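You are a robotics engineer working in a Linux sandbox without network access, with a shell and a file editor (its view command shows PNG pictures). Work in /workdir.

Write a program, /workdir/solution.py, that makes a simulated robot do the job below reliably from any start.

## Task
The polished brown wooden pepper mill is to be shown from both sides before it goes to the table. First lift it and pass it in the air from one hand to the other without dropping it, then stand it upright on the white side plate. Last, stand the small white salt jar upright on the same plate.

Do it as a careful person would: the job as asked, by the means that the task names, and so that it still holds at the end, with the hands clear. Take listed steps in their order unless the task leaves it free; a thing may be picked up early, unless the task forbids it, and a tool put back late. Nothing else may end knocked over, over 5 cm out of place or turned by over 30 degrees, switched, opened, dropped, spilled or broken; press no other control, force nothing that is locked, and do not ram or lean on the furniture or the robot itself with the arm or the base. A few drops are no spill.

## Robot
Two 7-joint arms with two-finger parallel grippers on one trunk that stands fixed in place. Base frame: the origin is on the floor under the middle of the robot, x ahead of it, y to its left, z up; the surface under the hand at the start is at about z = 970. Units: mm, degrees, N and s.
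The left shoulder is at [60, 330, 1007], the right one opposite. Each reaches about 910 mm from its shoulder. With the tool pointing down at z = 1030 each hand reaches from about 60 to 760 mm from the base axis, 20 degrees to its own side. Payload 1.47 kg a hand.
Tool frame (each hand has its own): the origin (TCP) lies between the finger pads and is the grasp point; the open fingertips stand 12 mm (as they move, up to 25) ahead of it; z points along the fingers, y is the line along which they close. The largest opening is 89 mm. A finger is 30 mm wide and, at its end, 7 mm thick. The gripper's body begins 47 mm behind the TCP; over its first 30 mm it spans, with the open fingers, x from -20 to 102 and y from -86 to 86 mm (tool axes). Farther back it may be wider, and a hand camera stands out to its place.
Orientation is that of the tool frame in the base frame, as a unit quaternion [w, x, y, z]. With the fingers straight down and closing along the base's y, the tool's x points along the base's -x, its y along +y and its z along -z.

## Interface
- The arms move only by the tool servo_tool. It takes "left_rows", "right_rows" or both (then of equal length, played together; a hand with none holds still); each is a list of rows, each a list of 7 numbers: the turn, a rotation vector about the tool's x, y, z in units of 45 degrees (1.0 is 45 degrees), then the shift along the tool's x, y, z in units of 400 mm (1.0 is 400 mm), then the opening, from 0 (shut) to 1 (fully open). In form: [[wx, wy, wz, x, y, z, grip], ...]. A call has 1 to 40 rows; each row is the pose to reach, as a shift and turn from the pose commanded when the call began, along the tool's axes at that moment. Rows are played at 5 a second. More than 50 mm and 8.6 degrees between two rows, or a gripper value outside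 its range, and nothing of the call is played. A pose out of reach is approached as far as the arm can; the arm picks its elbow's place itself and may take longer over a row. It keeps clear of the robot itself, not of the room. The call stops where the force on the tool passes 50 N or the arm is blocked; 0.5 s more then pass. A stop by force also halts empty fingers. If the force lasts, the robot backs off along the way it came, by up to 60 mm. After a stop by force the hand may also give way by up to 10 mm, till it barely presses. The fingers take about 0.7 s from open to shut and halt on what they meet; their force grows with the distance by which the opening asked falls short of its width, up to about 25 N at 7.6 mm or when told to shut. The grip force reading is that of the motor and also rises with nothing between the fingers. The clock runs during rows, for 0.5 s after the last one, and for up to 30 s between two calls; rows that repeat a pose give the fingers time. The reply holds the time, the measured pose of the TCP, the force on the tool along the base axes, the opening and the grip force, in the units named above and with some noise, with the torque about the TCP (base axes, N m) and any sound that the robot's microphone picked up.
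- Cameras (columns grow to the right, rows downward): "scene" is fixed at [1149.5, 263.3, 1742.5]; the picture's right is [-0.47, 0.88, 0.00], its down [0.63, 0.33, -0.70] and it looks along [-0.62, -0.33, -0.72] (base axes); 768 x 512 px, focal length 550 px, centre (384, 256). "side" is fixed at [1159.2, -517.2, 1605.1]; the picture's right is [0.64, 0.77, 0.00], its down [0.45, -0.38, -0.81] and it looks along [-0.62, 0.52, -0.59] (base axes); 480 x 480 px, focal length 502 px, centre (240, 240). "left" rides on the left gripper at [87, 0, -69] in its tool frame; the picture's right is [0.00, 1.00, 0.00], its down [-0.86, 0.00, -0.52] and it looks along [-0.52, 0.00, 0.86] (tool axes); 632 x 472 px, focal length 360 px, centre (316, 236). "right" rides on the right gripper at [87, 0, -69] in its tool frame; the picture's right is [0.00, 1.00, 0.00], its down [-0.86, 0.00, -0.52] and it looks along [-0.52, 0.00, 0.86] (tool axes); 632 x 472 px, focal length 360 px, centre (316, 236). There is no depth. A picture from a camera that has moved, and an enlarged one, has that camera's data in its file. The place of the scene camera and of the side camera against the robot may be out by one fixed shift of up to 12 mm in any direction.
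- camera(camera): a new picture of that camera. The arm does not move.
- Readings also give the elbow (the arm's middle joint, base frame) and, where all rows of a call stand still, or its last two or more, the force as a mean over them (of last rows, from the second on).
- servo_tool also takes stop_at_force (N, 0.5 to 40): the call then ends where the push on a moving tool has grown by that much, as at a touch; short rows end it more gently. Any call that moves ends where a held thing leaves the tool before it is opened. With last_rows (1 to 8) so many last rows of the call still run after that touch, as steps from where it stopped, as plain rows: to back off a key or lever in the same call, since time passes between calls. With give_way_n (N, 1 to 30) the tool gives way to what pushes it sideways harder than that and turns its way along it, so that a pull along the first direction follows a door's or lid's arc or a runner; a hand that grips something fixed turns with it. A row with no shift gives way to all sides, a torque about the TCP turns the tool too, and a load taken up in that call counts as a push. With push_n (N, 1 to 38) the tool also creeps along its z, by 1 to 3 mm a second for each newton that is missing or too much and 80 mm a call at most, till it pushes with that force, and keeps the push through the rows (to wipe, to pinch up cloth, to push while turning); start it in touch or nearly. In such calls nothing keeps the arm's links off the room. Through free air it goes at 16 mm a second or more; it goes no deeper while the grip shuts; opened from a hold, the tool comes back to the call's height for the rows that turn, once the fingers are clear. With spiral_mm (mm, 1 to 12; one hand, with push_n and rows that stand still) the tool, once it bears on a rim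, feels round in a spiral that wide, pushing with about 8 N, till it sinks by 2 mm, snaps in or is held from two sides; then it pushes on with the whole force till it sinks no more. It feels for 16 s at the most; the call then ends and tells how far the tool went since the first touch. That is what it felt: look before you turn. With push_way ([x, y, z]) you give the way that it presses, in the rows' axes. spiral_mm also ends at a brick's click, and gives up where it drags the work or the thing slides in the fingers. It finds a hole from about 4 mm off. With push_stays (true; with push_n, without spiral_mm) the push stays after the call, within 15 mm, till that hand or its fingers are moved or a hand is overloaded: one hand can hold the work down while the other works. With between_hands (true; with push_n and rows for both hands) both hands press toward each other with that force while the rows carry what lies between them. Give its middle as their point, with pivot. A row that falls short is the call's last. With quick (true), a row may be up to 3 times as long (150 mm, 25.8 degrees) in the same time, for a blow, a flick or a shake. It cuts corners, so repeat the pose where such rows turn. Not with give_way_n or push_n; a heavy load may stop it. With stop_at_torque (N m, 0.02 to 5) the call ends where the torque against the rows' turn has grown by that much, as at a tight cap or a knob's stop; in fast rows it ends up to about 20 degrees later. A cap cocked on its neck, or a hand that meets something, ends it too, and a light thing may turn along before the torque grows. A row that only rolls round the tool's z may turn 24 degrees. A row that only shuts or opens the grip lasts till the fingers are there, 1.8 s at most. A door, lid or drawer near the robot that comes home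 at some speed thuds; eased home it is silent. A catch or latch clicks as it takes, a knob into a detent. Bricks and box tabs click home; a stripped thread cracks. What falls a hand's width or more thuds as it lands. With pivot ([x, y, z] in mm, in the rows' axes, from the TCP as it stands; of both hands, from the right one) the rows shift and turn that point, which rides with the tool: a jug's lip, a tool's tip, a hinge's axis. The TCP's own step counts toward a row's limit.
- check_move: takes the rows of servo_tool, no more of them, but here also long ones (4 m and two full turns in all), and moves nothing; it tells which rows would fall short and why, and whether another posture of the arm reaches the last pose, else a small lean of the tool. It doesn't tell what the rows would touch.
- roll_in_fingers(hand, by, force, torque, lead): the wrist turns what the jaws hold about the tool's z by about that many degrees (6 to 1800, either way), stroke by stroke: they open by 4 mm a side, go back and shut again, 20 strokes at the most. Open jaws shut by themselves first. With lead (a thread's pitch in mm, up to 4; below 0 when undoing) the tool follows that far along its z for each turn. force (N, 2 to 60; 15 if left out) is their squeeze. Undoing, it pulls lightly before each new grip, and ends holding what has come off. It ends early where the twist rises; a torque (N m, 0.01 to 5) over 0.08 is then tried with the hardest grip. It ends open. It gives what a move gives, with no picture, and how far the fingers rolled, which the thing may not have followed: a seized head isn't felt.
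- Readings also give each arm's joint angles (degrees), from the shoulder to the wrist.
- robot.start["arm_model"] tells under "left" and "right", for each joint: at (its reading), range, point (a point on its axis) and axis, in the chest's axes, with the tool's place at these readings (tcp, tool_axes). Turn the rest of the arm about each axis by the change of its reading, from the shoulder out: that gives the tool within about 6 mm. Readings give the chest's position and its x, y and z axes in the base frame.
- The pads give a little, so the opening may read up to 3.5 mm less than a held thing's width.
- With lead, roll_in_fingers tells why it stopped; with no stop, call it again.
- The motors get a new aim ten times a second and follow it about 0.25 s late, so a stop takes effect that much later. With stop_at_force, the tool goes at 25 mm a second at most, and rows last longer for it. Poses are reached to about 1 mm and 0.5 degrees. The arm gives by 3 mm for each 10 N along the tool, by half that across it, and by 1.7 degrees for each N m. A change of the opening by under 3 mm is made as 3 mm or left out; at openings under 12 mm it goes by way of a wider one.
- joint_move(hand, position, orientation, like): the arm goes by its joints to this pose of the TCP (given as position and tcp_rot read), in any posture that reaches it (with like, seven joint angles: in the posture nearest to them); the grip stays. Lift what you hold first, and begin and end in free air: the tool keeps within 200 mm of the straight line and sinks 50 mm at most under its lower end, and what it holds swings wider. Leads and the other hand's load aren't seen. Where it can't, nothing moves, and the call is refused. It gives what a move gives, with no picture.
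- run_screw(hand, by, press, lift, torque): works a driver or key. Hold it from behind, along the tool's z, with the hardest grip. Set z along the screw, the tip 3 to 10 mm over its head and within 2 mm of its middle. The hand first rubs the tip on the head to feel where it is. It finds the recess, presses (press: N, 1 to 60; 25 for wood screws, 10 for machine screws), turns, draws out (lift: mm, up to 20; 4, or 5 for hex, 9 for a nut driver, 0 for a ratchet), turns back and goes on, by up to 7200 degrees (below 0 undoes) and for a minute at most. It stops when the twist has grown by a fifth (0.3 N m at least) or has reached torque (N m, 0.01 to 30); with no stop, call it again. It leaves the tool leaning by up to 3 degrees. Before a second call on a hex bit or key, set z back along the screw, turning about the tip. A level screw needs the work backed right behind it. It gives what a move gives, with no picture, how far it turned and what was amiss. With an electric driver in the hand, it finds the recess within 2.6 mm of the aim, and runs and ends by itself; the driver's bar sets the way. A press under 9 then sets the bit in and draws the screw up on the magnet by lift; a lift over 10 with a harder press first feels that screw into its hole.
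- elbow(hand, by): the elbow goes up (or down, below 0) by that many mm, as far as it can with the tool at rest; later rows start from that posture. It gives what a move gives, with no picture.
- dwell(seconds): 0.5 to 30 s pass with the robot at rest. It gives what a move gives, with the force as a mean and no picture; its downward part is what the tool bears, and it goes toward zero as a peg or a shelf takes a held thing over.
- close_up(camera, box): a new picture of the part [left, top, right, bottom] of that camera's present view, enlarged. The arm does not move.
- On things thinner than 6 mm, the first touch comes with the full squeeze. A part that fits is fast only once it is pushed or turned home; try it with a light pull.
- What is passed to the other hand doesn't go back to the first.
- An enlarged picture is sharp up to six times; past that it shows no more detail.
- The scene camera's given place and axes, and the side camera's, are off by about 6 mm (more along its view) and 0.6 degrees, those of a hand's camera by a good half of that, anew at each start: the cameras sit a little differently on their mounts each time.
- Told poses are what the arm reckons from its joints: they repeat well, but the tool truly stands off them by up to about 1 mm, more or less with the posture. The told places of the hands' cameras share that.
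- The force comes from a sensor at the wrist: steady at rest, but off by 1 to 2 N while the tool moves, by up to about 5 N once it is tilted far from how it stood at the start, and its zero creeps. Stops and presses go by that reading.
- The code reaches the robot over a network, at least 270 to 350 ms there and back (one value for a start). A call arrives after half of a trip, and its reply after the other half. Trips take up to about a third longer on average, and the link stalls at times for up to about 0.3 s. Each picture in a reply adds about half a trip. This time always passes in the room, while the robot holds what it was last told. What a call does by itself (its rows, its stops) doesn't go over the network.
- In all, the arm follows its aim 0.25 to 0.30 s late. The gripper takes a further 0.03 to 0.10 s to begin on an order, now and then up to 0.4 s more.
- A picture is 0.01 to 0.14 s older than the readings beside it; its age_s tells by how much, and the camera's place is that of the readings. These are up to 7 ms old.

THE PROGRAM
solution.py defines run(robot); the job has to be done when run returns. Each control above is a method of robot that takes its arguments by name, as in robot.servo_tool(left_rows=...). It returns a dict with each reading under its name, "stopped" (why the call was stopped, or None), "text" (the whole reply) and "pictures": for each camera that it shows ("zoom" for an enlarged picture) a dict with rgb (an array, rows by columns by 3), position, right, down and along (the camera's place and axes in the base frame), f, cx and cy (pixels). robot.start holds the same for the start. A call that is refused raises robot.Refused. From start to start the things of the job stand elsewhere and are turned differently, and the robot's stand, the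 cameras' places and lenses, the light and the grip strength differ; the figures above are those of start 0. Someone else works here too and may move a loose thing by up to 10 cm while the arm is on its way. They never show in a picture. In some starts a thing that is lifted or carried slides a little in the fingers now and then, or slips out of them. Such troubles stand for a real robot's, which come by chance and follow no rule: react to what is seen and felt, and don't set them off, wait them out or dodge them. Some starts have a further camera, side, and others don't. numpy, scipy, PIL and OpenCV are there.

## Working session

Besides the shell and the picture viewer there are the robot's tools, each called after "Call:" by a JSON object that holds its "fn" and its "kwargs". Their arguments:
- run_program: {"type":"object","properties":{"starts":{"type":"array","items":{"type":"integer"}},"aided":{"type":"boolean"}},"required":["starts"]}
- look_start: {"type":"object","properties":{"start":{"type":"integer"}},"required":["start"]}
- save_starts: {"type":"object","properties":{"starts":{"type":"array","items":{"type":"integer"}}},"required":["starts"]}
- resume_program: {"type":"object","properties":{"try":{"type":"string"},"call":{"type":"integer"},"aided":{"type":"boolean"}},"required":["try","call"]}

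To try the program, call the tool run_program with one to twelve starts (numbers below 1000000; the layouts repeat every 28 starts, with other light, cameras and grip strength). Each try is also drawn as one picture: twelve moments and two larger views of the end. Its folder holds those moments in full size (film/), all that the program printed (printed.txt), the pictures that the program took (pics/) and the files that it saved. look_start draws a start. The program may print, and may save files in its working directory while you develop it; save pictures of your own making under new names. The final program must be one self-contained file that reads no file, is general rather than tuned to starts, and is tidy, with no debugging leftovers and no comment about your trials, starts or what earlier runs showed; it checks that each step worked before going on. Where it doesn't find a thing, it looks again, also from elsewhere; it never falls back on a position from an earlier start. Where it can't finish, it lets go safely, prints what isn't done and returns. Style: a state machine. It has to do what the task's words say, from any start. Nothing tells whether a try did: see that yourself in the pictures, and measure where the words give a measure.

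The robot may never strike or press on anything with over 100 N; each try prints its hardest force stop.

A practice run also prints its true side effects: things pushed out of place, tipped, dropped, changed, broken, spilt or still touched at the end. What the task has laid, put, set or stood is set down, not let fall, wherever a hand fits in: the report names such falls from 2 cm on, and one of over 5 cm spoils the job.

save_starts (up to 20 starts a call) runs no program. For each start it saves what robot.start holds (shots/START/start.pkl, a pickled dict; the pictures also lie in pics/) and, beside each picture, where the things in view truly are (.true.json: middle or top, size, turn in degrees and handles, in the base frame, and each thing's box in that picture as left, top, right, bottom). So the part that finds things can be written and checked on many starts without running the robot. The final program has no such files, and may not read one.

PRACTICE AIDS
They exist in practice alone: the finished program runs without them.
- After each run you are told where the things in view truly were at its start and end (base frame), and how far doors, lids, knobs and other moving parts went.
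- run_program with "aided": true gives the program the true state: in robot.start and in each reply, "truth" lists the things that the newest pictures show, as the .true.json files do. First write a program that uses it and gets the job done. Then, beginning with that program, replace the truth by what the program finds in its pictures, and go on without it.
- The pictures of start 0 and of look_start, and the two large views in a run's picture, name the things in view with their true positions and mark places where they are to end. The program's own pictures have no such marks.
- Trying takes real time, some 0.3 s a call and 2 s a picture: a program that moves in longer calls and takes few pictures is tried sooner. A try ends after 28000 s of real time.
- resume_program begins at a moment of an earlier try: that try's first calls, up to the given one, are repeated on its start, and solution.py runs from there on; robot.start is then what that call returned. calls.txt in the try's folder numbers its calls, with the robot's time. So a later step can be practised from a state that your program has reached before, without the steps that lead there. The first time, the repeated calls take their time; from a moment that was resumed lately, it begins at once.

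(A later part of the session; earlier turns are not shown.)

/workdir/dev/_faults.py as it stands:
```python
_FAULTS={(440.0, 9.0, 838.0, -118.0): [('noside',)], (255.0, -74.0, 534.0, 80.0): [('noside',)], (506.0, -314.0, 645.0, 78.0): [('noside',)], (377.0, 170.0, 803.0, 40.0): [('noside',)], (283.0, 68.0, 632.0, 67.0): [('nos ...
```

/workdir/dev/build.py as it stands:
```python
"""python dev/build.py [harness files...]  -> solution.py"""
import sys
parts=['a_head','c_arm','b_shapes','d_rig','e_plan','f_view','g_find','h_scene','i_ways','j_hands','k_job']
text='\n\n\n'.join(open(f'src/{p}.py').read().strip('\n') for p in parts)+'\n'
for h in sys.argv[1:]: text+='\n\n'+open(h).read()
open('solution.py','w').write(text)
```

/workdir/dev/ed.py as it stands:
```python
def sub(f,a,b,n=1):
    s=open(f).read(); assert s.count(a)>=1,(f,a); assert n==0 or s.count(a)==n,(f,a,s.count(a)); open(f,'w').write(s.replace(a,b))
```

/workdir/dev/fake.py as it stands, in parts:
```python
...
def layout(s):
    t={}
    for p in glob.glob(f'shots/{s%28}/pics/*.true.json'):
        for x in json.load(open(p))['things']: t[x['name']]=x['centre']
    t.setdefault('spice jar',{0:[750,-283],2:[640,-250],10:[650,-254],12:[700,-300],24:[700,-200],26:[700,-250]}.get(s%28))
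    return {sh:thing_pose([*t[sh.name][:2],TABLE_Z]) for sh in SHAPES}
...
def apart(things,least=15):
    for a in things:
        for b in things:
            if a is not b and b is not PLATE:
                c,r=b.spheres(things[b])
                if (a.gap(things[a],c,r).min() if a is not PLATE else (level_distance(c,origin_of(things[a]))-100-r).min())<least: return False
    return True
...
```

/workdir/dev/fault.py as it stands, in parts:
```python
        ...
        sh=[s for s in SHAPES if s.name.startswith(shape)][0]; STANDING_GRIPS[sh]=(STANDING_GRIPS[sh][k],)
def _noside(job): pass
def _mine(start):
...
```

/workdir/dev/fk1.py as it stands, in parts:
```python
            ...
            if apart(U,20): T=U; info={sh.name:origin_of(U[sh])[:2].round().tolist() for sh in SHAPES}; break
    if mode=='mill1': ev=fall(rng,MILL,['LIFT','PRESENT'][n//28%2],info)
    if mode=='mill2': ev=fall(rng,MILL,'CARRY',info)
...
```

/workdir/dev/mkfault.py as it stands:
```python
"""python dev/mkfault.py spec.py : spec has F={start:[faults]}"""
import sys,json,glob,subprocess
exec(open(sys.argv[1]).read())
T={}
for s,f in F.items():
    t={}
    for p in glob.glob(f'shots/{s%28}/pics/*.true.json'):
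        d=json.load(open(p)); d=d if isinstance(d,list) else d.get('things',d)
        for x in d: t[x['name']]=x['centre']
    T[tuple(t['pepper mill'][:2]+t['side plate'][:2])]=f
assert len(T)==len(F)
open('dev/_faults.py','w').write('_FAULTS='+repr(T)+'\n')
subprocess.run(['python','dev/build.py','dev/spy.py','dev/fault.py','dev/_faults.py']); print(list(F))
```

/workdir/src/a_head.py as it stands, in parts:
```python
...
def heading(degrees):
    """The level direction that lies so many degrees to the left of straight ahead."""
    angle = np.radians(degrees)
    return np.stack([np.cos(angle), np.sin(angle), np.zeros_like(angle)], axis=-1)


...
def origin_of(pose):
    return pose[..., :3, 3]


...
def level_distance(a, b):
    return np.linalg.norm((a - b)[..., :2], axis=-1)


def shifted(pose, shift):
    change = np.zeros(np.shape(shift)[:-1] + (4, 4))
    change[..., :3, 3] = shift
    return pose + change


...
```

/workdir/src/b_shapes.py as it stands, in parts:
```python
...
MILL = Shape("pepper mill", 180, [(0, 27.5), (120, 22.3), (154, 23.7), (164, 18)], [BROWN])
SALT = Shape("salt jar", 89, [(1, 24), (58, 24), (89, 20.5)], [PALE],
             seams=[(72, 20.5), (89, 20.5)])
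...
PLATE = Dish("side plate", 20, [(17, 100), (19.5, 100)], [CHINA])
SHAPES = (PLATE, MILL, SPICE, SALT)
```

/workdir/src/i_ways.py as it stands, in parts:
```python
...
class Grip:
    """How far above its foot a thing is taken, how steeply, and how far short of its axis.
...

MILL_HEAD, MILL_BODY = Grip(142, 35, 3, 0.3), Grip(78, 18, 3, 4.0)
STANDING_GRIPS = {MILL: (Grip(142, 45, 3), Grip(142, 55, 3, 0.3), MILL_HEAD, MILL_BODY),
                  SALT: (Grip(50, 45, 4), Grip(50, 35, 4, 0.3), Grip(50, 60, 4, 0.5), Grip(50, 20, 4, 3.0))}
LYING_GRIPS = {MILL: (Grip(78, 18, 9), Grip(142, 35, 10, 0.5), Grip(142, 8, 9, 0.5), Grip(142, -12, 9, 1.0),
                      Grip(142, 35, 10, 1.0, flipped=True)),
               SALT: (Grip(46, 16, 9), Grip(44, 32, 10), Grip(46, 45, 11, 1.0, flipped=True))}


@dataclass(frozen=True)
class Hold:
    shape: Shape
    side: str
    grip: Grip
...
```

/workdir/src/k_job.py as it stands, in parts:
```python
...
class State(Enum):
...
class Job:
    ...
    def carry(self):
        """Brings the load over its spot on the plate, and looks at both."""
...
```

```bash
cd /workdir && python - <<'E'
import sys; sys.path.insert(0,'dev')
from ed import sub
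f='src/i_ways.py'
sub(f,"""MILL_HEAD, MILL_BODY = Grip(142, 35, 3, 0.3), Grip(78, 18, 3, 4.0)
STANDING_GRIPS = {MILL: (Grip(142, 45, 3), Grip(142, 55, 3, 0.3), MILL_HEAD, MILL_BODY),
                  SALT: (Grip(50, 45, 4), Grip(50, 35, 4, 0.3), Grip(50, 60, 4, 0.5), Grip(50, 20, 4, 3.0))}
LYING_GRIPS = {MILL: (Grip(78, 18, 9), Grip(142, 35, 10, 0.5), Grip(142, 8, 9, 0.5), Grip(142, -12, 9, 1.0),
                      Grip(142, 35, 10, 1.0, flipped=True)),
               SALT: (Grip(46, 16, 9), Grip(44, 32, 10), Grip(46, 45, 11, 1.0, flipped=True))}
""","""MILL_HEAD, MILL_BODY = Grip(142, 35, 3, 0.3), Grip(78, 18, 3, 4.0)
STANDING_GRIPS = {
    MILL: (Grip(142, 45, 3), Grip(142, 55, 3, 0.3), MILL_HEAD, MILL_BODY),
    SALT: (Grip(50, 45, 4), Grip(50, 35, 4, 0.3), Grip(50, 60, 4, 0.5), Grip(50, 20, 4, 3.0),
           Grip(55, 78, 4, 3.0)),
}
LYING_GRIPS = {
    MILL: (Grip(78, 18, 9), Grip(142, 35, 10, 0.5), Grip(142, 8, 9, 0.5), Grip(142, -12, 9, 1.0),
           Grip(142, 35, 10, 1.0, flipped=True)),
    SALT: (Grip(46, 16, 9), Grip(44, 32, 10), Grip(46, 45, 11, 1.0, flipped=True)),
}
""")
sub('dev/fk1.py',"    if mode=='mill1':","""    if mode=='close':
        while True:
            a,b=rng.choice(4,2,replace=False); a,b=SHAPES[a],SHAPES[b]
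            if a is PLATE: continue
            U={**T,a:shifted(T[b],heading(rng.uniform(0,360))*(a.radius+b.radius+rng.uniform(12,45)))}
            if apart(U,10) and level_distance(origin_of(U[a]),origin_of(T[a]))<160 and origin_of(U[a])[0]>240: T=U; info={sh.name:origin_of(U[sh])[:2].round().tolist() for sh in SHAPES}; break
            T=layout(rng.integers(28))
    if mode=='mill1':""")
E
export OMP_NUM_THREADS=1 OPENBLAS_NUM_THREADS=1; ( (python dev/fk1.py mixed 153 154 v | grep -v "^== \(SURVEY\|CHOOSE\)" | cut -c1-120; python dev/fk1.py close 0 45) > /tmp/a.txt 2>&1 &  python dev/fk1.py close 45 95 > /tmp/b.txt 2>&1; wait); cat /tmp/a.txt /tmp/b.txt
```

```text
== APPROACH ('pepper mill', 'right', Grip(height=142, pitch=45, short=3, cost=0.0, flipped=False)) {'left': [-7, -58, -1
== GRASP ('pepper mill', 'right', Grip(height=142, pitch=45, short=3, cost=0.0, flipped=False)) {'left': [-7, -58, -11, 
== LIFT ('pepper mill', 'right', Grip(height=142, pitch=45, short=3, cost=0.0, flipped=False)) {'left': [-7, -58, -11, 1
== PRESENT ('pepper mill', 'right', Grip(height=142, pitch=45, short=3, cost=0.0, flipped=False)) {'left': [-7, -58, -11
== TAKE_OVER ('pepper mill', 'right', Grip(height=142, pitch=45, short=3, cost=0.0, flipped=False)) {'left': [-7, -58, -
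== LET_GO ('pepper mill', 'right', Grip(height=142, pitch=45, short=3, cost=0.0, flipped=False)) {'left': [19, 27, -14, 
== CARRY ('pepper mill', 'left', Grip(height=78, pitch=18, short=3, cost=4.0, flipped=False)) {'left': [19, 27, -14, 72,
== SET_DOWN ('pepper mill', 'left', Grip(height=78, pitch=18, short=3, cost=4.0, flipped=False)) {'left': [12, 24, -21, 
== APPROACH ('salt jar', 'right', Grip(height=55, pitch=78, short=4, cost=3.0, flipped=False)) {'left': [-8, -57, -10, 1
== GRASP ('salt jar', 'right', Grip(height=55, pitch=78, short=4, cost=3.0, flipped=False)) {'left': [-8, -57, -10, 121,
== LIFT ('salt jar', 'right', Grip(height=55, pitch=78, short=4, cost=3.0, flipped=False)) {'left': [-8, -57, -10, 121, 
== CARRY ('salt jar', 'right', Grip(height=55, pitch=78, short=4, cost=3.0, flipped=False)) {'left': [-8, -57, -10, 121,
Trouble in CARRY: the right arm finds no clear way
== RECOVER ('salt jar', 'right', Grip(height=55, pitch=78, short=4, cost=3.0, flipped=False)) {'left': [-8, -57, -10, 12
== LIFT ('salt jar', 'right', Grip(height=55, pitch=78, short=4, cost=3.0, flipped=False)) {'left': [-8, -57, -10, 121, 
== CARRY ('salt jar', 'right', Grip(height=55, pitch=78, short=4, cost=3.0, flipped=False)) {'left': [-8, -57, -10, 121,
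Trouble in CARRY: the right arm finds no clear way
== RECOVER ('salt jar', 'right', Grip(height=55, pitch=78, short=4, cost=3.0, flipped=False)) {'left': [-8, -57, -10, 12
== LIFT ('salt jar', 'right', Grip(height=55, pitch=78, short=4, cost=3.0, flipped=False)) {'left': [-8, -57, -10, 121, 
== PUT_ASIDE ('salt jar', 'right', Grip(height=55, pitch=78, short=4, cost=3.0, flipped=False)) {'left': [-8, -57, -10, 
== APPROACH ('salt jar', 'right', Grip(height=50, pitch=35, short=4, cost=0.3, flipped=False)) {'left': [-8, -57, -10, 1
== GRASP ('salt jar', 'right', Grip(height=50, pitch=35, short=4, cost=0.3, flipped=False)) {'left': [-8, -57, -10, 121,
== LIFT ('salt jar', 'right', Grip(height=50, pitch=35, short=4, cost=0.3, flipped=False)) {'left': [-8, -57, -10, 121, 
== CARRY ('salt jar', 'right', Grip(height=50, pitch=35, short=4, cost=0.3, flipped=False)) {'left': [-8, -57, -10, 121,
== SET_DOWN ('salt jar', 'right', Grip(height=50, pitch=35, short=4, cost=0.3, flipped=False)) {'left': [-8, -57, -10, 1
Done: the pepper mill was passed, and it stands on the plate with the salt jar.
153 True {'side plate': [723.0, 115.0], 'pepper mill': [592.0, -5.0], 'spice jar': [515.0, -120.0], 'salt jar': [583.0, 
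mixed {(True, False): 1} 14 s
close {(True, False): 45} 397 s
close {(True, False): 50} 430 s
```

```bash
cd /workdir && python - <<'E'
import sys; sys.path.insert(0,'dev')
from ed import sub
sub('dev/fault.py',"def _noside(job): pass","""def _griponce(job,shape,k,aside=False):
    sh=[s for s in SHAPES if s.name.startswith(shape)][0]; keep=STANDING_GRIPS[sh]; old=job.tactics.best_hold; st={'on':True,'aside':aside}
    def f(s,*a):
        if s is sh and st['on']: st['on']=False; STANDING_GRIPS[sh]=(keep[k],)
        try: return old(s,*a)
        finally: STANDING_GRIPS[sh]=keep
    job.tactics.best_hold=f; carry=job.carry
    def c():
        if st['aside'] and job.hold.shape is sh: st['aside']=False; return State.PUT_ASIDE
        return carry()
    job.carry=c
def _noside(job): pass""")
E
cat > dev/f4.py <<'E'
F={s:[('noside',)] for s in range(68,78)}
F[68]+=[('griponce','salt',4)]
F[69]+=[('griponce','salt',4,True)]
F[70]+=[('griponce','pepper',0,True)]
F[75]+=[('griponce','salt',4,True)]
F[80]=[('noside',)]
F[81]=[('noside',),('blind','side','CARRY',99)]
E
python dev/mkfault.py dev/f4.py
```

```text
[68, 69, 70, 71, 72, 73, 74, 75, 76, 77, 80, 81]
```

Call:
{"fn": "run_program", "kwargs": {"starts": [68,69,70,71,72,73,74,75,76,77,80,81], "aided": true}}

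```text
start 68: the program ran to its end; ended at 214 s after 121 calls; force stops 0; side effects: none; picture: runs/017_start68/film.png
truly, at the start (base frame, mm): pepper mill middle [527.0, -149.0, 1060.0], turned -143.0 degrees; side plate middle [635.0, 304.0, 980.0], turned 56.0 degrees; salt jar middle [649.0, -130.0, 1013.0], turned 23.0 degrees; lid middle [649.0, -130.0, 1051.0], turned 23.0 degrees
truly, at the end (base frame, mm): pepper mill middle [634.0, 273.0, 1066.0], turned -171.0 degrees; side plate middle [635.0, 304.0, 980.0], turned 56.0 degrees; salt jar middle [599.0, 331.0, 1019.0], turned 45.0 degrees; lid middle [599.0, 331.0, 1058.0], turned 45.0 degrees
FAULTS [('noside',), ('griponce', 'salt', 4)]
Trouble in CARRY: the right arm finds no clear way
Trouble in CARRY: the right arm finds no clear way
Done: the pepper mill was passed, and it stands on the plate with the salt jar.

start 69: the program ran to its end; ended at 234 s after 109 calls; force stops 0; side effects: none; picture: runs/017_start69/film.png
truly, at the start (base frame, mm): pepper mill middle [371.0, -62.0, 1060.0], turned 35.0 degrees; side plate middle [618.0, 113.0, 980.0], turned 117.0 degrees; salt jar middle [339.0, 72.0, 1013.0], turned -49.0 degrees; lid middle [339.0, 72.0, 1051.0], turned -49.0 degrees; lid middle [535.0, -271.0, 1064.0], turned -45.0 degrees; spice jar middle [535.0, -271.0, 1020.0], turned -45.0 degrees
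truly, at the end (base frame, mm): pepper mill middle [620.0, 76.0, 1066.0], turned 17.0 degrees; side plate middle [618.0, 113.0, 980.0], turned 117.0 degrees; salt jar middle [601.0, 146.0, 1019.0], turned -11.0 degrees; lid middle [535.0, -271.0, 1064.0], turned -45.0 degrees; spice jar middle [535.0, -271.0, 1020.0], turned -45.0 degrees; lid middle [601.0, 146.0, 1058.0], turned -11.0 degrees
FAULTS [('noside',), ('griponce', 'salt', 4, True)]
Done: the pepper mill was passed, and it stands on the plate with the salt jar.

start 70: the program ran to its end; ended at 198 s after 109 calls; force stops 0; side effects: none; picture: runs/017_start70/film.png
truly, at the start (base frame, mm): pepper mill middle [299.0, -63.0, 1060.0], turned 171.0 degrees; side plate middle [714.0, 40.0, 980.0], turned 42.0 degrees; salt jar middle [522.0, 281.0, 1013.0], turned 61.0 degrees; lid middle [504.0, -108.0, 1064.0], turned -45.0 degrees; lid middle [522.0, 281.0, 1051.0], turned 61.0 degrees; spice jar middle [504.0, -108.0, 1020.0], turned -45.0 degrees
truly, at the end (base frame, mm): pepper mill middle [736.0, 71.0, 1066.0], turned -108.0 degrees; side plate middle [714.0, 40.0, 980.0], turned 42.0 degrees; salt jar middle [700.0, 8.0, 1019.0], turned 50.0 degrees; lid middle [504.0, -108.0, 1064.0], turned -45.0 degrees
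FAULTS [('noside',), ('griponce', 'pepper', 0, True)]
Done: the pepper mill was passed, and it stands on the plate with the salt jar.

start 71: the program ran to its end; ended at 155 s after 83 calls; force stops 0; side effects: none; picture: runs/017_start71/film.png
truly, at the start (base frame, mm): pepper mill middle [385.0, -167.0, 1060.0], turned -33.0 degrees; side plate middle [512.0, 89.0, 980.0], turned -42.0 degrees; salt jar middle [510.0, 336.0, 1013.0], turned -6.0 degrees; lid middle [560.0, -93.0, 1064.0], turned -45.0 degrees; spice jar middle [560.0, -93.0, 1020.0], turned -45.0 degrees; lid middle [510.0, 336.0, 1051.0], turned -6.0 degrees
truly, at the end (base frame, mm): pepper mill middle [531.0, 123.0, 1066.0], turned -67.0 degrees; side plate middle [512.0, 89.0, 980.0], turned -42.0 degrees; salt jar middle [482.0, 79.0, 1019.0], turned 83.0 degrees; lid middle [482.0, 79.0, 1058.0], turned 83.0 degrees; lid middle [560.0, -93.0, 1064.0], turned -45.0 degrees
FAULTS [('noside',)]
Done: the pepper mill was passed, and it stands on the plate with the salt jar.

start 72: the program ran to its end; ended at 156 s after 83 calls; force stops 0; side effects: none; picture: runs/017_start72/film.png
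truly, at the start (base frame, mm): pepper mill middle [489.0, 214.0, 1060.0], turned 132.0 degrees; side plate middle [595.0, 101.0, 980.0], turned -137.0 degrees; salt jar middle [315.0, 72.0, 1013.0], turned -55.0 degrees; lid middle [315.0, 72.0, 1051.0], turned -55.0 degrees; lid middle [702.0, -104.0, 1064.0], turned -45.0 degrees; spice jar middle [702.0, -104.0, 1020.0], turned -45.0 degrees
truly, at the end (base frame, mm): pepper mill middle [595.0, 62.0, 1066.0], turned 48.0 degrees; side plate middle [595.0, 101.0, 980.0], turned -137.0 degrees; salt jar middle [577.0, 133.0, 1019.0], turned -16.0 degrees; lid middle [577.0, 133.0, 1058.0], turned -16.0 degrees
FAULTS [('noside',)]
Done: the pepper mill was passed, and it stands on the plate with the salt jar.

start 73: the program ran to its end; ended at 154 s after 83 calls; force stops 0; side effects: none; picture: runs/017_start73/film.png
truly, at the start (base frame, mm): pepper mill middle [490.0, 127.0, 1060.0], turned 46.0 degrees; side plate middle [771.0, 66.0, 980.0], turned 34.0 degrees; salt jar middle [361.0, -184.0, 1013.0], turned -8.0 degrees; lid middle [361.0, -184.0, 1051.0], turned -8.0 degrees; lid middle [591.0, -195.0, 1064.0], turned -45.0 degrees; spice jar middle [591.0, -195.0, 1020.0], turned -45.0 degrees
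truly, at the end (base frame, mm): pepper mill middle [803.0, 50.0, 1066.0], turned 99.0 degrees; side plate middle [771.0, 66.0, 980.0], turned 34.0 degrees; salt jar middle [740.0, 85.0, 1019.0], turned 47.0 degrees; lid middle [591.0, -195.0, 1064.0], turned -45.0 degrees
truly, parts that move: island drawer slides from 0 (shut) to 410 (open) mm: 0 at the start, 0 to 0 on the way, 0 at the end
FAULTS [('noside',)]
Done: the pepper mill was passed, and it stands on the plate with the salt jar.

start 74: the program ran to its end; ended at 151 s after 83 calls; force stops 0; side effects: none; picture: runs/017_start74/film.png
truly, at the start (base frame, mm): pepper mill middle [545.0, 69.0, 1060.0], turned 90.0 degrees; side plate middle [785.0, -154.0, 980.0], turned -96.0 degrees; salt jar middle [540.0, 242.0, 1013.0], turned -145.0 degrees; lid middle [540.0, 242.0, 1051.0], turned -145.0 degrees; lid middle [595.0, -170.0, 1064.0], turned -90.0 degrees; spice jar middle [595.0, -170.0, 1020.0], turned -90.0 degrees
truly, at the end (base frame, mm): pepper mill middle [803.0, -119.0, 1066.0], turned 28.0 degrees; side plate middle [785.0, -154.0, 980.0], turned -96.0 degrees; salt jar middle [762.0, -178.0, 1019.0], turned -152.0 degrees; lid middle [595.0, -170.0, 1064.0], turned -90.0 degrees
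FAULTS [('noside',)]
Done: the pepper mill was passed, and it stands on the plate with the salt jar.

start 75: the program ran to its end; ended at 193 s after 109 calls; force stops 0; side effects: none; picture: runs/017_start75/film.png
truly, at the start (base frame, mm): pepper mill middle [383.0, -155.0, 1060.0], turned -135.0 degrees; side plate middle [726.0, 115.0, 980.0], turned 26.0 degrees; salt jar middle [470.0, -40.0, 1013.0], turned 60.0 degrees; lid middle [470.0, -40.0, 1051.0], turned 60.0 degrees; lid middle [503.0, -107.0, 1064.0], turned -45.0 degrees; spice jar middle [503.0, -107.0, 1020.0], turned -45.0 degrees
truly, at the end (base frame, mm): pepper mill middle [748.0, 83.0, 1066.0], turned -47.0 degrees; side plate middle [726.0, 115.0, 980.0], turned 26.0 degrees; salt jar middle [696.0, 136.0, 1019.0], turned 70.0 degrees; lid middle [503.0, -107.0, 1064.0], turned -45.0 degrees
truly, parts that move: island drawer slides from 0 (shut) to 410 (open) mm: 0 at the start, 0 to 0 on the way, 0 at the end
FAULTS [('noside',), ('griponce', 'salt', 4, True)]
Done: the pepper mill was passed, and it stands on the plate with the salt jar.

start 76: the program ran to its end; ended at 153 s after 83 calls; force stops 0; side effects: none; picture: runs/017_start76/film.png
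truly, at the start (base frame, mm): pepper mill middle [463.0, 114.0, 1060.0], turned 147.0 degrees; side plate middle [723.0, -7.0, 980.0], turned -137.0 degrees; salt jar middle [622.0, 160.0, 1013.0], turned 38.0 degrees; lid middle [615.0, -219.0, 1064.0], turned -45.0 degrees; spice jar middle [615.0, -219.0, 1020.0], turned -45.0 degrees; lid middle [622.0, 160.0, 1051.0], turned 38.0 degrees
truly, at the end (base frame, mm): pepper mill middle [753.0, 12.0, 1066.0], turned 67.0 degrees; side plate middle [723.0, -8.0, 980.0], turned -137.0 degrees; salt jar middle [692.0, -23.0, 1019.0], turned 23.0 degrees; lid middle [615.0, -219.0, 1064.0], turned -45.0 degrees
FAULTS [('noside',)]
Done: the pepper mill was passed, and it stands on the plate with the salt jar.

start 77: the program ran to its end; ended at 179 s after 83 calls; force stops 0; side effects: none; picture: runs/017_start77/film.png
truly, at the start (base frame, mm): pepper mill middle [611.0, 92.0, 1060.0], turned -50.0 degrees; side plate middle [742.0, -38.0, 980.0], turned 133.0 degrees; salt jar middle [377.0, 178.0, 1013.0], turned 97.0 degrees; lid middle [570.0, -103.0, 1064.0], turned -45.0 degrees; spice jar middle [570.0, -103.0, 1020.0], turned -45.0 degrees; lid middle [377.0, 178.0, 1051.0], turned 97.0 degrees
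truly, at the end (base frame, mm): pepper mill middle [768.0, -58.0, 1066.0], turned 34.0 degrees; side plate middle [742.0, -38.0, 980.0], turned 133.0 degrees; salt jar middle [703.0, -26.0, 1019.0], turned 155.0 degrees; lid middle [570.0, -103.0, 1064.0], turned -45.0 degrees
FAULTS [('noside',)]
Done: the pepper mill was passed, and it stands on the plate with the salt jar.

start 80: the program ran to its end; ended at 149 s after 83 calls; force stops 0; side effects: none; picture: runs/017_start80/film.png
truly, at the start (base frame, mm): pepper mill middle [511.0, 5.0, 1060.0], turned -104.0 degrees; side plate middle [710.0, 146.0, 980.0], turned 130.0 degrees; salt jar middle [525.0, 200.0, 1013.0], turned -52.0 degrees; lid middle [525.0, 200.0, 1051.0], turned -52.0 degrees
truly, at the end (base frame, mm): pepper mill middle [739.0, 165.0, 1066.0], turned -167.0 degrees; side plate middle [710.0, 146.0, 980.0], turned 130.0 degrees; salt jar middle [678.0, 131.0, 1019.0], turned -64.0 degrees
FAULTS [('noside',)]
Done: the pepper mill was passed, and it stands on the plate with the salt jar.

start 81: the program ran to its end; ended at 168 s after 69 calls; force stops 0; side effects: none; picture: runs/017_start81/film.png
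truly, at the start (base frame, mm): pepper mill middle [372.0, -123.0, 1060.0], turned 84.0 degrees; side plate middle [602.0, 132.0, 980.0], turned -59.0 degrees; salt jar middle [337.0, -34.0, 1013.0], turned -102.0 degrees; lid middle [337.0, -34.0, 1051.0], turned -102.0 degrees; lid middle [523.0, -126.0, 1064.0], turned -45.0 degrees; spice jar middle [523.0, -126.0, 1020.0], turned -45.0 degrees
truly, at the end (base frame, mm): pepper mill middle [455.0, -38.0, 1060.0], turned 98.0 degrees; side plate middle [602.0, 132.0, 980.0], turned -59.0 degrees; salt jar middle [337.0, -34.0, 1013.0], turned -102.0 degrees; lid middle [523.0, -126.0, 1064.0], turned -45.0 degrees; lid middle [337.0, -34.0, 1051.0], turned -102.0 degrees; spice jar middle [523.0, -126.0, 1020.0], turned -45.0 degrees
FAULTS [('noside',), ('blind', 'side', 'CARRY', 99)]
Trouble in CARRY: the side plate is not where it was
The side plate is nowhere to be seen.
Not done: standing the pepper mill on the plate; standing the salt jar on the plate.
```

```bash
cd /workdir && python dev/build.py && cp -r src backup/src_018 && wc solution.py && awk 'length>110' solution.py; sed -n 425,800p solution.py
```

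```text
 1442  7273 65688 solution.py
        shifts = np.linalg.norm(np.diff(origin_of(path), axis=0), axis=1)
        turns = np.degrees(np.linalg.norm(turn_between(path[:-1], path[1:]), axis=1))
        marks = np.concatenate([[0], np.cumsum(np.maximum(shifts / stride, turns / 7.5) + 1e-6)])
        count = int(np.ceil(marks[-1])) + 2
        paces = np.minimum(np.minimum(np.arange(count), np.arange(count)[::-1]) + 1, 3)
        places = np.interp(np.cumsum(paces) / paces.sum() * marks[-1], marks, np.arange(len(path)))
        legs = np.minimum(places.astype(int), len(path) - 2)
        poses = blend(path[legs], path[legs + 1], places - legs)
        for part in np.array_split(poses, -(-count // 40)):
            tool = self.tool(side)
            rows = np.column_stack([np.degrees(turn_between(tool, part)) / 45,
                                    (origin_of(part) - origin_of(tool)) @ tool[:3, :3] / 400,
                                    np.full(len(part), self.grip[side])])
            stopped = self.play(side, rows.tolist(), **options)
            if stopped:
                return stopped
        return None


# ---------------------------------------------------------------------------------------------
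# Planning
# ---------------------------------------------------------------------------------------------

LEAST_ROOM = 6.0


def room_cost(room, scale):
    """The cost of coming this near to something."""
    return np.where(room < LEAST_ROOM, np.inf, 6 * np.exp(-np.maximum(room, 0) / scale))


@dataclass
class Plan:
    cost: float
    transit: np.ndarray
    way: np.ndarray


class Planner:
    """Picks the best of several ways by playing them through on the arm's model.

    A way is a series of tool poses. The first is reached by a free transit and the others by
    straight legs, on which the hand may touch the thing that it is after.
    """

    TRANSIT_STEPS = 14
    LEG_STEPS = 3
    BOW = 110.0
    SHORTLIST = 60
    UPPER_ARM_SPHERES = 7

    def __init__(self, rig):
        self.rig = rig

    def best(self, side, ways, bias, things, target, load):
        """The cheapest way from where the arm is that also keeps off the other arm, or None."""
        hopes = self.foresee(side, ways, things, target) + bias
        shortlist = np.argsort(hopes)[:self.SHORTLIST]
        ways, bias = ways[shortlist], np.broadcast_to(bias, len(hopes))[shortlist]
        start = self.rig.joints(side)
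        costs, transits, centres, radii = self.simulate(side, ways, things, target, start, load)
        costs += np.tile(bias, len(costs) // len(ways))
        other, other_radii = self.rig.spheres(OTHER[side])
        best = None
        for k in np.argsort(costs):
            if costs[k] >= (best.cost if best else np.inf):
                break
            gaps = cdist(centres[k].reshape(-1, 3), other) - other_radii
            room = (gaps.min(axis=1).reshape(-1, len(radii)) - radii).min(axis=1)
            cost = costs[k] + self.tightness(room[None], 20)[0]
            if cost < (best.cost if best else np.inf):
                best = Plan(cost, transits[k], ways[k % len(ways)])
        return best

    def foresee(self, side, ways, things, target=None):
        """The cost of each way for an arm that comes to it in an easy posture."""
        return self.simulate(side, ways, things, target)[0]

    def foresee_beside(self, side, ways, things, shape, poses):
        """The same for each of several poses in which a further thing may come to stand."""
        costs, _, centres, radii = self.simulate(side, ways, things)
        rooms = (shape.gap(pose, centres, radii).min(axis=-1) for pose in poses)
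        return np.array([costs + self.tightness(room, 12) for room in rooms])

    def simulate(self, side, ways, things, target=None, start=None, load=None):
        """Costs, transits and the arm's spheres. From given joint angles, each way has several transits."""
        arm = self.rig.arms[side]
        easy = arm.posture(ways[:, 0])
        if start is None:
            start, transits = easy, ways[:, :1]
        else:
            transits = self.transits(arm, start, easy, ways[:, 0])
            ways = np.tile(ways, (len(transits) // len(ways), 1, 1, 1))
        shares = np.linspace(0, 1, self.LEG_STEPS + 1)[1:]
        legs = [blend(ways[:, k, None], ways[:, k + 1, None], shares) for k in range(ways.shape[1] - 1)]
        paths = np.concatenate([transits] + legs, axis=1)
        joints = arm.follow(start, paths)
        centres, radii = arm.spheres(joints, FULL_OPENING)

        free = transits.shape[1]
        room = (centres[..., 2] - radii - TABLE_Z)[..., self.UPPER_ARM_SPHERES:].min(axis=-1)
        for shape, pose in things.items():
            part = slice(free if shape is target else None)
            room[:, part] = np.minimum(room[:, part], shape.gap(pose, centres[:, part], radii).min(axis=-1))
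        costs = self.tightness(room, 12) + self.tightness(room[:, :free], 25)
        costs += self.strain(arm, joints, paths)
        if load is not None:
            costs += self.risk_to_load(load, transits, things)
        return costs, transits, centres, radii

    def transits(self, arm, start, easy, goals):
        """For each goal a swing by the joints and a straight line, each also bowed up and to both sides."""
        shares = np.linspace(0, 1, self.TRANSIT_STEPS + 1)[1:]
        swings = arm.forward(start + (easy - start)[:, None] * shares[:, None])[0]
        swings[:, -1] = goals
        lines = blend(arm.forward(start)[0], goals[:, None], shares)
        direct = np.concatenate([swings, lines])
        aside = unit(np.cross(origin_of(direct[:, -1:] - direct[:, :1]), UP))
        bow = self.BOW * np.sin(np.pi * shares)[:, None] ** 0.7
        return np.concatenate([direct] + [shifted(direct, bow * way) for way in (UP, aside, -aside)])

    def tightness(self, room, scale):
        """The cost of the least room along each path. The first step may start out tight."""
        return room_cost((room + np.pad([LEAST_ROOM], (0, room.shape[1] - 1))).min(axis=1), scale)

    @staticmethod
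    def strain(arm, joints, paths):
        """The cost of nearing the joints' ends, of a twisted or stretched arm and of going far."""
        degrees = np.degrees(joints)
        spare = np.degrees(np.minimum(joints - arm.low, arm.high - joints)).min(axis=(1, 2))
        bend = degrees[:, :, 3].min(axis=1)
        twist = np.abs(degrees[:, -1, [2, 4]]) @ [1 / 80, 1 / 150]
        steps = np.abs(np.diff(degrees, axis=1)).max(axis=2, initial=0)
        travel = np.linalg.norm(np.diff(origin_of(paths), axis=1), axis=2).sum(axis=1)
        costs = 3 * np.exp(-spare / 10) + 2 * np.exp((30 - bend) / 12) + twist ** 2
        costs += steps.sum(axis=1) / 300 + travel / 1500
        falls_short = arm.miss(joints, paths).max(axis=1) > 3
        jerks = steps.max(axis=1, initial=0) > 45
        return np.where(falls_short | jerks | (spare < 1), np.inf, costs)

    def risk_to_load(self, load, transits, things):
        """The cost of bringing a load near to things, of tilting it and of carrying it high."""
        poses = transits @ load.in_hand
        centres, radii = load.shape.spheres(poses)
        room = (centres[..., 2] - radii - TABLE_Z).min(axis=-1)
        for other, pose in things.items():
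            room = np.minimum(room, other.gap(pose, centres, radii).min(axis=-1))
        height = origin_of(poses)[..., 2].max(axis=1) - TABLE_Z
        return self.tightness(room, 15) + lean(poses).max(axis=1) / 30 + height / 150


# ---------------------------------------------------------------------------------------------
# Seeing
# ---------------------------------------------------------------------------------------------

class View:
    """One picture, which tells how well it bears out a thing in any pose."""

    CONTRAST_UNIT = np.float32([0.35, 0.14, 0.2])
    CHANCE_MATCH = 0.3

    def __init__(self, picture, on_hand, wood=None):
        self.eye = np.array(picture["position"], float)
        self.axes = np.array([picture["right"], picture["down"], picture["along"]], float)
        self.focal = picture["f"]
        self.centre = np.array([picture["cx"], picture["cy"]]) - 0.5
        self.on_hand = on_hand
        logs = np.log(cv2.GaussianBlur(np.float32(picture["rgb"]), (0, 0), 0.7) + 6)
        self.colours = logs @ np.float32([[1 / 3, 1, 0], [1 / 3, -1, 1], [1 / 3, 0, -1]])
        self.clear_to = np.full(logs.shape[:2], np.inf, np.float32)
        self.wood = self.table_colour() if wood is None else wood
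        self.colours -= self.wood

    def project(self, points):
        seen = (points - self.eye) @ self.axes.T
        depths = np.maximum(seen[..., 2], 1.0)
        return np.float32(self.centre + self.focal * seen[..., :2] / depths[..., None]), np.float32(depths)

    def sample(self, pixels):
        return cv2.remap(self.colours, pixels, None, cv2.INTER_LINEAR, borderMode=cv2.BORDER_REPLICATE)

    def contrast(self, pixels, offsets):
        change = self.sample(pixels + offsets) - self.sample(pixels - offsets)
        return np.sum((change / self.CONTRAST_UNIT) ** 2, axis=-1)

    def shows(self, pixels, depths):
        return cv2.remap(self.clear_to, pixels, None, cv2.INTER_NEAREST) > depths

    def error(self, point):
        """By how much the camera's mounting is apt to misplace this point."""
        return (0.55 if self.on_hand else 1.0) * np.hypot(6, 0.0105 * np.linalg.norm(point - self.eye))

    def table_colour(self):
        x, y = combinations(np.arange(400, 851, 10), np.arange(-250, 251, 10))
        pixels, depths = self.project(np.column_stack([x, y, np.full_like(x, TABLE_Z)])[None])
        return np.median(self.sample(pixels)[self.shows(pixels, depths)], axis=0)

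    def blocked_by(self, bodies):
        """This view without what lies in or behind some bodies, each given as spheres."""
        centres, radii = (np.concatenate(part) for part in zip(*bodies))
        pixels, depths = self.project(centres)
        sizes = self.focal * radii * np.linalg.norm(centres - self.eye, axis=1) / depths ** 2 + 2
        fronts = depths - radii
        view = copy.copy(self)
        view.clear_to = self.clear_to.copy()
        for k in np.argsort(-fronts):
            if fronts[k] > radii[k] / 2 and np.abs(pixels[k]).max() < 5000:
                cv2.circle(view.clear_to, pixels[k].astype(int).tolist(), int(sizes[k]), float(fronts[k]), -1)
        return view

    def edges(self, lines, slack):
        """The pixels of lines, how clearly an edge runs there, and their lengths, all and in sight."""
        pixels, depths = self.project(lines)
        tangents = np.gradient(pixels, axis=1)
        lengths = np.linalg.norm(tangents, axis=-1) + 1e-6
        along = tangents * (np.maximum(slack * self.focal / depths, 1.3) / lengths)[..., None]
        across = along[..., ::-1] * np.float32([-1, 1])
        step, ripple = self.contrast(pixels, across), self.contrast(pixels, along)
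        in_sight = self.shows(pixels + across, depths) & self.shows(pixels - across, depths)
        return pixels, (step - ripple) / (step + ripple + 0.2), lengths, lengths * in_sight

    def match(self, shape, poses, slack):
        """For each pose, how well the picture fits the thing there and what share of it is in sight."""
        outline, *seams = (self.edges(line, slack) for line in shape.lines(poses, self.eye))
        pixels, edges, lengths, weights = outline
        middle = np.sum(pixels * lengths[..., None], axis=1) / lengths.sum(axis=1)[:, None]
        fill = weighted_mean(shape.likeness(self.sample(0.7 * pixels + 0.3 * middle[:, None])), weights)
        share = weights.sum(axis=1) / lengths.sum(axis=1)
        for _, seam_edges, _, seam_weights in seams:
            edges, weights = np.hstack([edges, seam_edges]), np.hstack([weights, 2 * seam_weights])
        return weighted_mean(edges, weights) * fill ** 0.4, share

    def evidence(self, shape, poses, slack):
        """For each pose: above 0 where the picture speaks for it, below where against, else 0."""
        pixels, depths = self.project(transform(poses, shape.probes))
        in_sight = self.shows(pixels, depths)
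        fits, shares = np.zeros(len(poses)), in_sight.mean(axis=1)
        promising = np.flatnonzero(weighted_mean(shape.likeness(self.sample(pixels)), in_sight) > 0.15)
        for first in range(0, len(promising), 1000):
            some = promising[first:first + 1000]
            fits[some], shares[some] = self.match(shape, poses[some], slack)
        return (fits - self.CHANCE_MATCH) * np.interp(shares, [0.25, 0.55], [0, 1])


@dataclass
class Sighting:
    pose: np.ndarray
    evidence: float
    error: float


class Finder:
    """Locates one thing in several views at once, allowing each camera its mounting error."""

    DOUBT = 0.03  # The evidence that makes a pose less likely by a factor of e.
    FINE, COARSE = 4.0, 8.0

    def __init__(self, shape, views):
        self.shape = shape
        self.views = views

    def scan(self, variants, axes, reach, step):
        """Shifts variants of a pose over a grid; gives the poses and each view's evidence for them."""
        ticks = [step * np.arange(-(limit // step), limit // step + 1) for limit in reach]
        shifts = np.stack(np.meshgrid(*ticks, indexing="ij"), axis=-1) @ axes
        poses = shifted(variants[:, None, None, None], shifts)
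        fields = []
        for view in self.views:
            field = [view.evidence(self.shape, some.reshape(-1, 4, 4), 0.75 * step) for some in poses]
            field = np.reshape(field, poses.shape[:4])
            steps = view.error(origin_of(variants[0])) / step
            penalty = -self.DOUBT / 2 * (np.arange(-int(3 * steps), int(3 * steps) + 1) / steps) ** 2
            for layout in ((1, -1, 1, 1), (1, 1, -1, 1), (1, 1, 1, -1)):
                field = grey_dilation(field, structure=penalty.reshape(layout), mode="nearest")
            fields.append(field)
        return poses, np.array(fields)

    def conclude(self, poses, fields, unlikeliness=0.0):
        total = fields.sum(axis=0) - self.DOUBT * unlikeliness
        weights = np.exp((total - total.max()) / self.DOUBT).ravel()
        mean = weights @ poses.reshape(-1, 16) / weights.sum()
        pose = thing_pose(mean[[3, 7, 11]], mean[[2, 6, 10]])
        support = fields.reshape(len(fields), -1)[:, total.argmax()]
        errors = np.array([view.error(origin_of(pose)) for view in self.views])
        return Sighting(pose, support.sum(), (np.sum(errors[support > 0.05] ** -2) + 1e-4) ** -0.5)

    def standing_near(self, foot):
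        return self.conclude(*self.scan(thing_pose(foot)[None], np.eye(3), (40, 40, 0), self.FINE))

    def lying_near(self, pose):
        swings, tips = combinations([-10, -5, 0, 5, 10], [-8, 0, 8])
        middle = self.shape.middle(pose)
        level = heading(bearing(axis_of(pose)))
        variants = turned(thing_pose(middle - level * self.shape.height / 2, level), middle,
                          np.outer(swings, UP) + np.outer(tips, np.cross(UP, level)))
        poses, fields = self.scan(variants, np.eye(3), (28, 28, 12), self.FINE)
        afloat = self.shape.middle(poses)[..., 2] - self.shape.radius - TABLE_Z
        return self.conclude(poses, fields, np.abs(afloat) / np.where(afloat > -3, 8, 1))

    def in_hand(self, tool, expected):
        """A held thing can slide and swing only in the plane between the pads."""
        swings = np.arange(-30, 31, 5)
        variants = turned(expected, origin_of(tool), np.outer(swings, tool[:3, 1]))
        poses, fields = self.scan(variants, tool[:3, :3].T, (28, 16, 28), self.FINE)
        slides = (origin_of(poses) - origin_of(variants)[:, None, None, None]) @ tool[:3, :3]
        unlikeliness = np.sum((slides / [8, 1, 8]) ** 2, axis=-1) + (swings[:, None, None, None] / 8) ** 2
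        return self.conclude(poses, fields, 3 * np.sqrt(0.2 + unlikeliness))

    def likely_places(self, lying, count=3):
        """The poses on the table, well apart, that the views speak for most."""
        if lying:
            axes = heading(np.arange(0, 360, 12))
            variants = thing_pose(WORK_MIDDLE + UP * self.shape.radius - axes * self.shape.height / 2, axes)
        else:
            variants = thing_pose(WORK_MIDDLE)[None]
        poses, fields = self.scan(variants, np.eye(3), WORK_REACH, self.COARSE)
        poses, total = poses.reshape(-1, 4, 4), fields.sum(axis=0).ravel()
        for _ in range(count):
            best = poses[total.argmax()]
            yield best
            total[level_distance(origin_of(poses), origin_of(best)) < 45] = -np.inf


@dataclass
class Load:
    shape: Shape
    in_hand: np.ndarray
    setbacks: int = 0


class Scene:
    """Where the things are, as far as the pictures and the hands tell."""

    GLIMPSED, FOUND, CERTAIN = 0.15, 0.35, 0.7
    LYING_HANDICAP = 0.3  # A lying thing has many more poses in which it may fit by chance.
    EMPTY_OPENING = 8.0

    def __init__(self, rig):
        self.rig = rig
        self.places = {}
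        self.errors = {}
        self.last_seen = {}
        self.loads = {}
        self.seen = set()
        self.views = {}
        self.study(rig.readings["pictures"], thorough=False)

    def held(self):
        return {load.shape: self.rig.tool(side) @ load.in_hand for side, load in self.loads.items()}

    def obstacles(self, side):
        """The things that one arm has to keep off: all but its own load."""
        own = self.loads[side].shape if side in self.loads else None
        return without({**self.places, **self.held()}, own)

    def look(self, thorough=False):
        """Looks with every camera and tells whether anything has moved."""
        return self.study(self.rig.pictures(), thorough)

    def study(self, pictures, thorough):
        for name, picture in pictures.items():
            wood = self.views[name].wood if name in self.views else None
            self.views[name] = View(picture, name in SIDES, wood)
        self.seen = set(self.held())
        moved = False
        for shape in SHAPES:
            sighting = None if shape in self.seen else self.sight(shape, thorough)
            if sighting:
                self.seen.add(shape)
                moved |= self.note(shape, sighting)
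        return moved

    def finder(self, shape, leaving_out=None):
        """A finder for a thing in the last pictures, less what the arms and other things hide."""
        others = without({**self.places, **self.held()}, shape, PLATE)
        bodies = [self.rig.spheres(side) for side in SIDES]
```

```bash
cd /workdir && python dev/build.py && wc -l solution.py && md5sum solution.py && grep -n -i "truth\|open(\|np.save\|imwrite\|\.save(" solution.py | head; sed -n 1,60p solution.py
```

```text
1442 solution.py
d4c464f7a21a7fd1ea779745a2ee1e3c  solution.py
1159:    def open(self, side):
1186:        self.open(side)
1375:        self.hands.open(giver)
"""Pass the pepper mill from one hand to the other, then stand it and the salt jar on the side plate.

Lengths are in mm and poses are 4 x 4 matrices in the base frame. The things are solids of
revolution: the pose of one has its origin in the middle of its foot and its z along its axis.
"""

import copy
from contextlib import suppress
from dataclasses import dataclass
from enum import Enum, auto
from itertools import product

import cv2
import numpy as np
from scipy.ndimage import grey_dilation
from scipy.spatial.distance import cdist
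from scipy.spatial.transform import Rotation

SIDES = ("left", "right")
OTHER = {"left": "right", "right": "left"}
UP = np.array([0.0, 0.0, 1.0])

TABLE_Z = 970.0
FULL_OPENING = 89.0
WORK_MIDDLE = np.array([550.0, 0.0, TABLE_Z])
WORK_REACH = (440, 560, 0)


# ---------------------------------------------------------------------------------------------
# Geometry
# ---------------------------------------------------------------------------------------------

def unit(vector):
    vector = np.asarray(vector, float)
    return vector / np.maximum(np.linalg.norm(vector, axis=-1, keepdims=True), 1e-9)


def heading(degrees):
    """The level direction that lies so many degrees to the left of straight ahead."""
    angle = np.radians(degrees)
    return np.stack([np.cos(angle), np.sin(angle), np.zeros_like(angle)], axis=-1)


def bearing(vector):
    return np.degrees(np.arctan2(vector[..., 1], vector[..., 0]))


def angle_between(a, b):
    return np.degrees(np.arccos(np.clip(np.sum(unit(a) * unit(b), axis=-1), -1, 1)))


def make_pose(origin, z, x):
    """The pose with this origin and z axis whose x axis lies as near to x as it can."""
    origin, z, x = np.broadcast_arrays(np.asarray(origin, float), unit(z), np.asarray(x, float))
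    y = unit(np.cross(z, x))
    pose = np.zeros(origin.shape[:-1] + (4, 4))
    pose[..., :3, :] = np.stack([np.cross(y, z), y, z, origin], axis=-1)
    pose[..., 3, 3] = 1
    return pose
```

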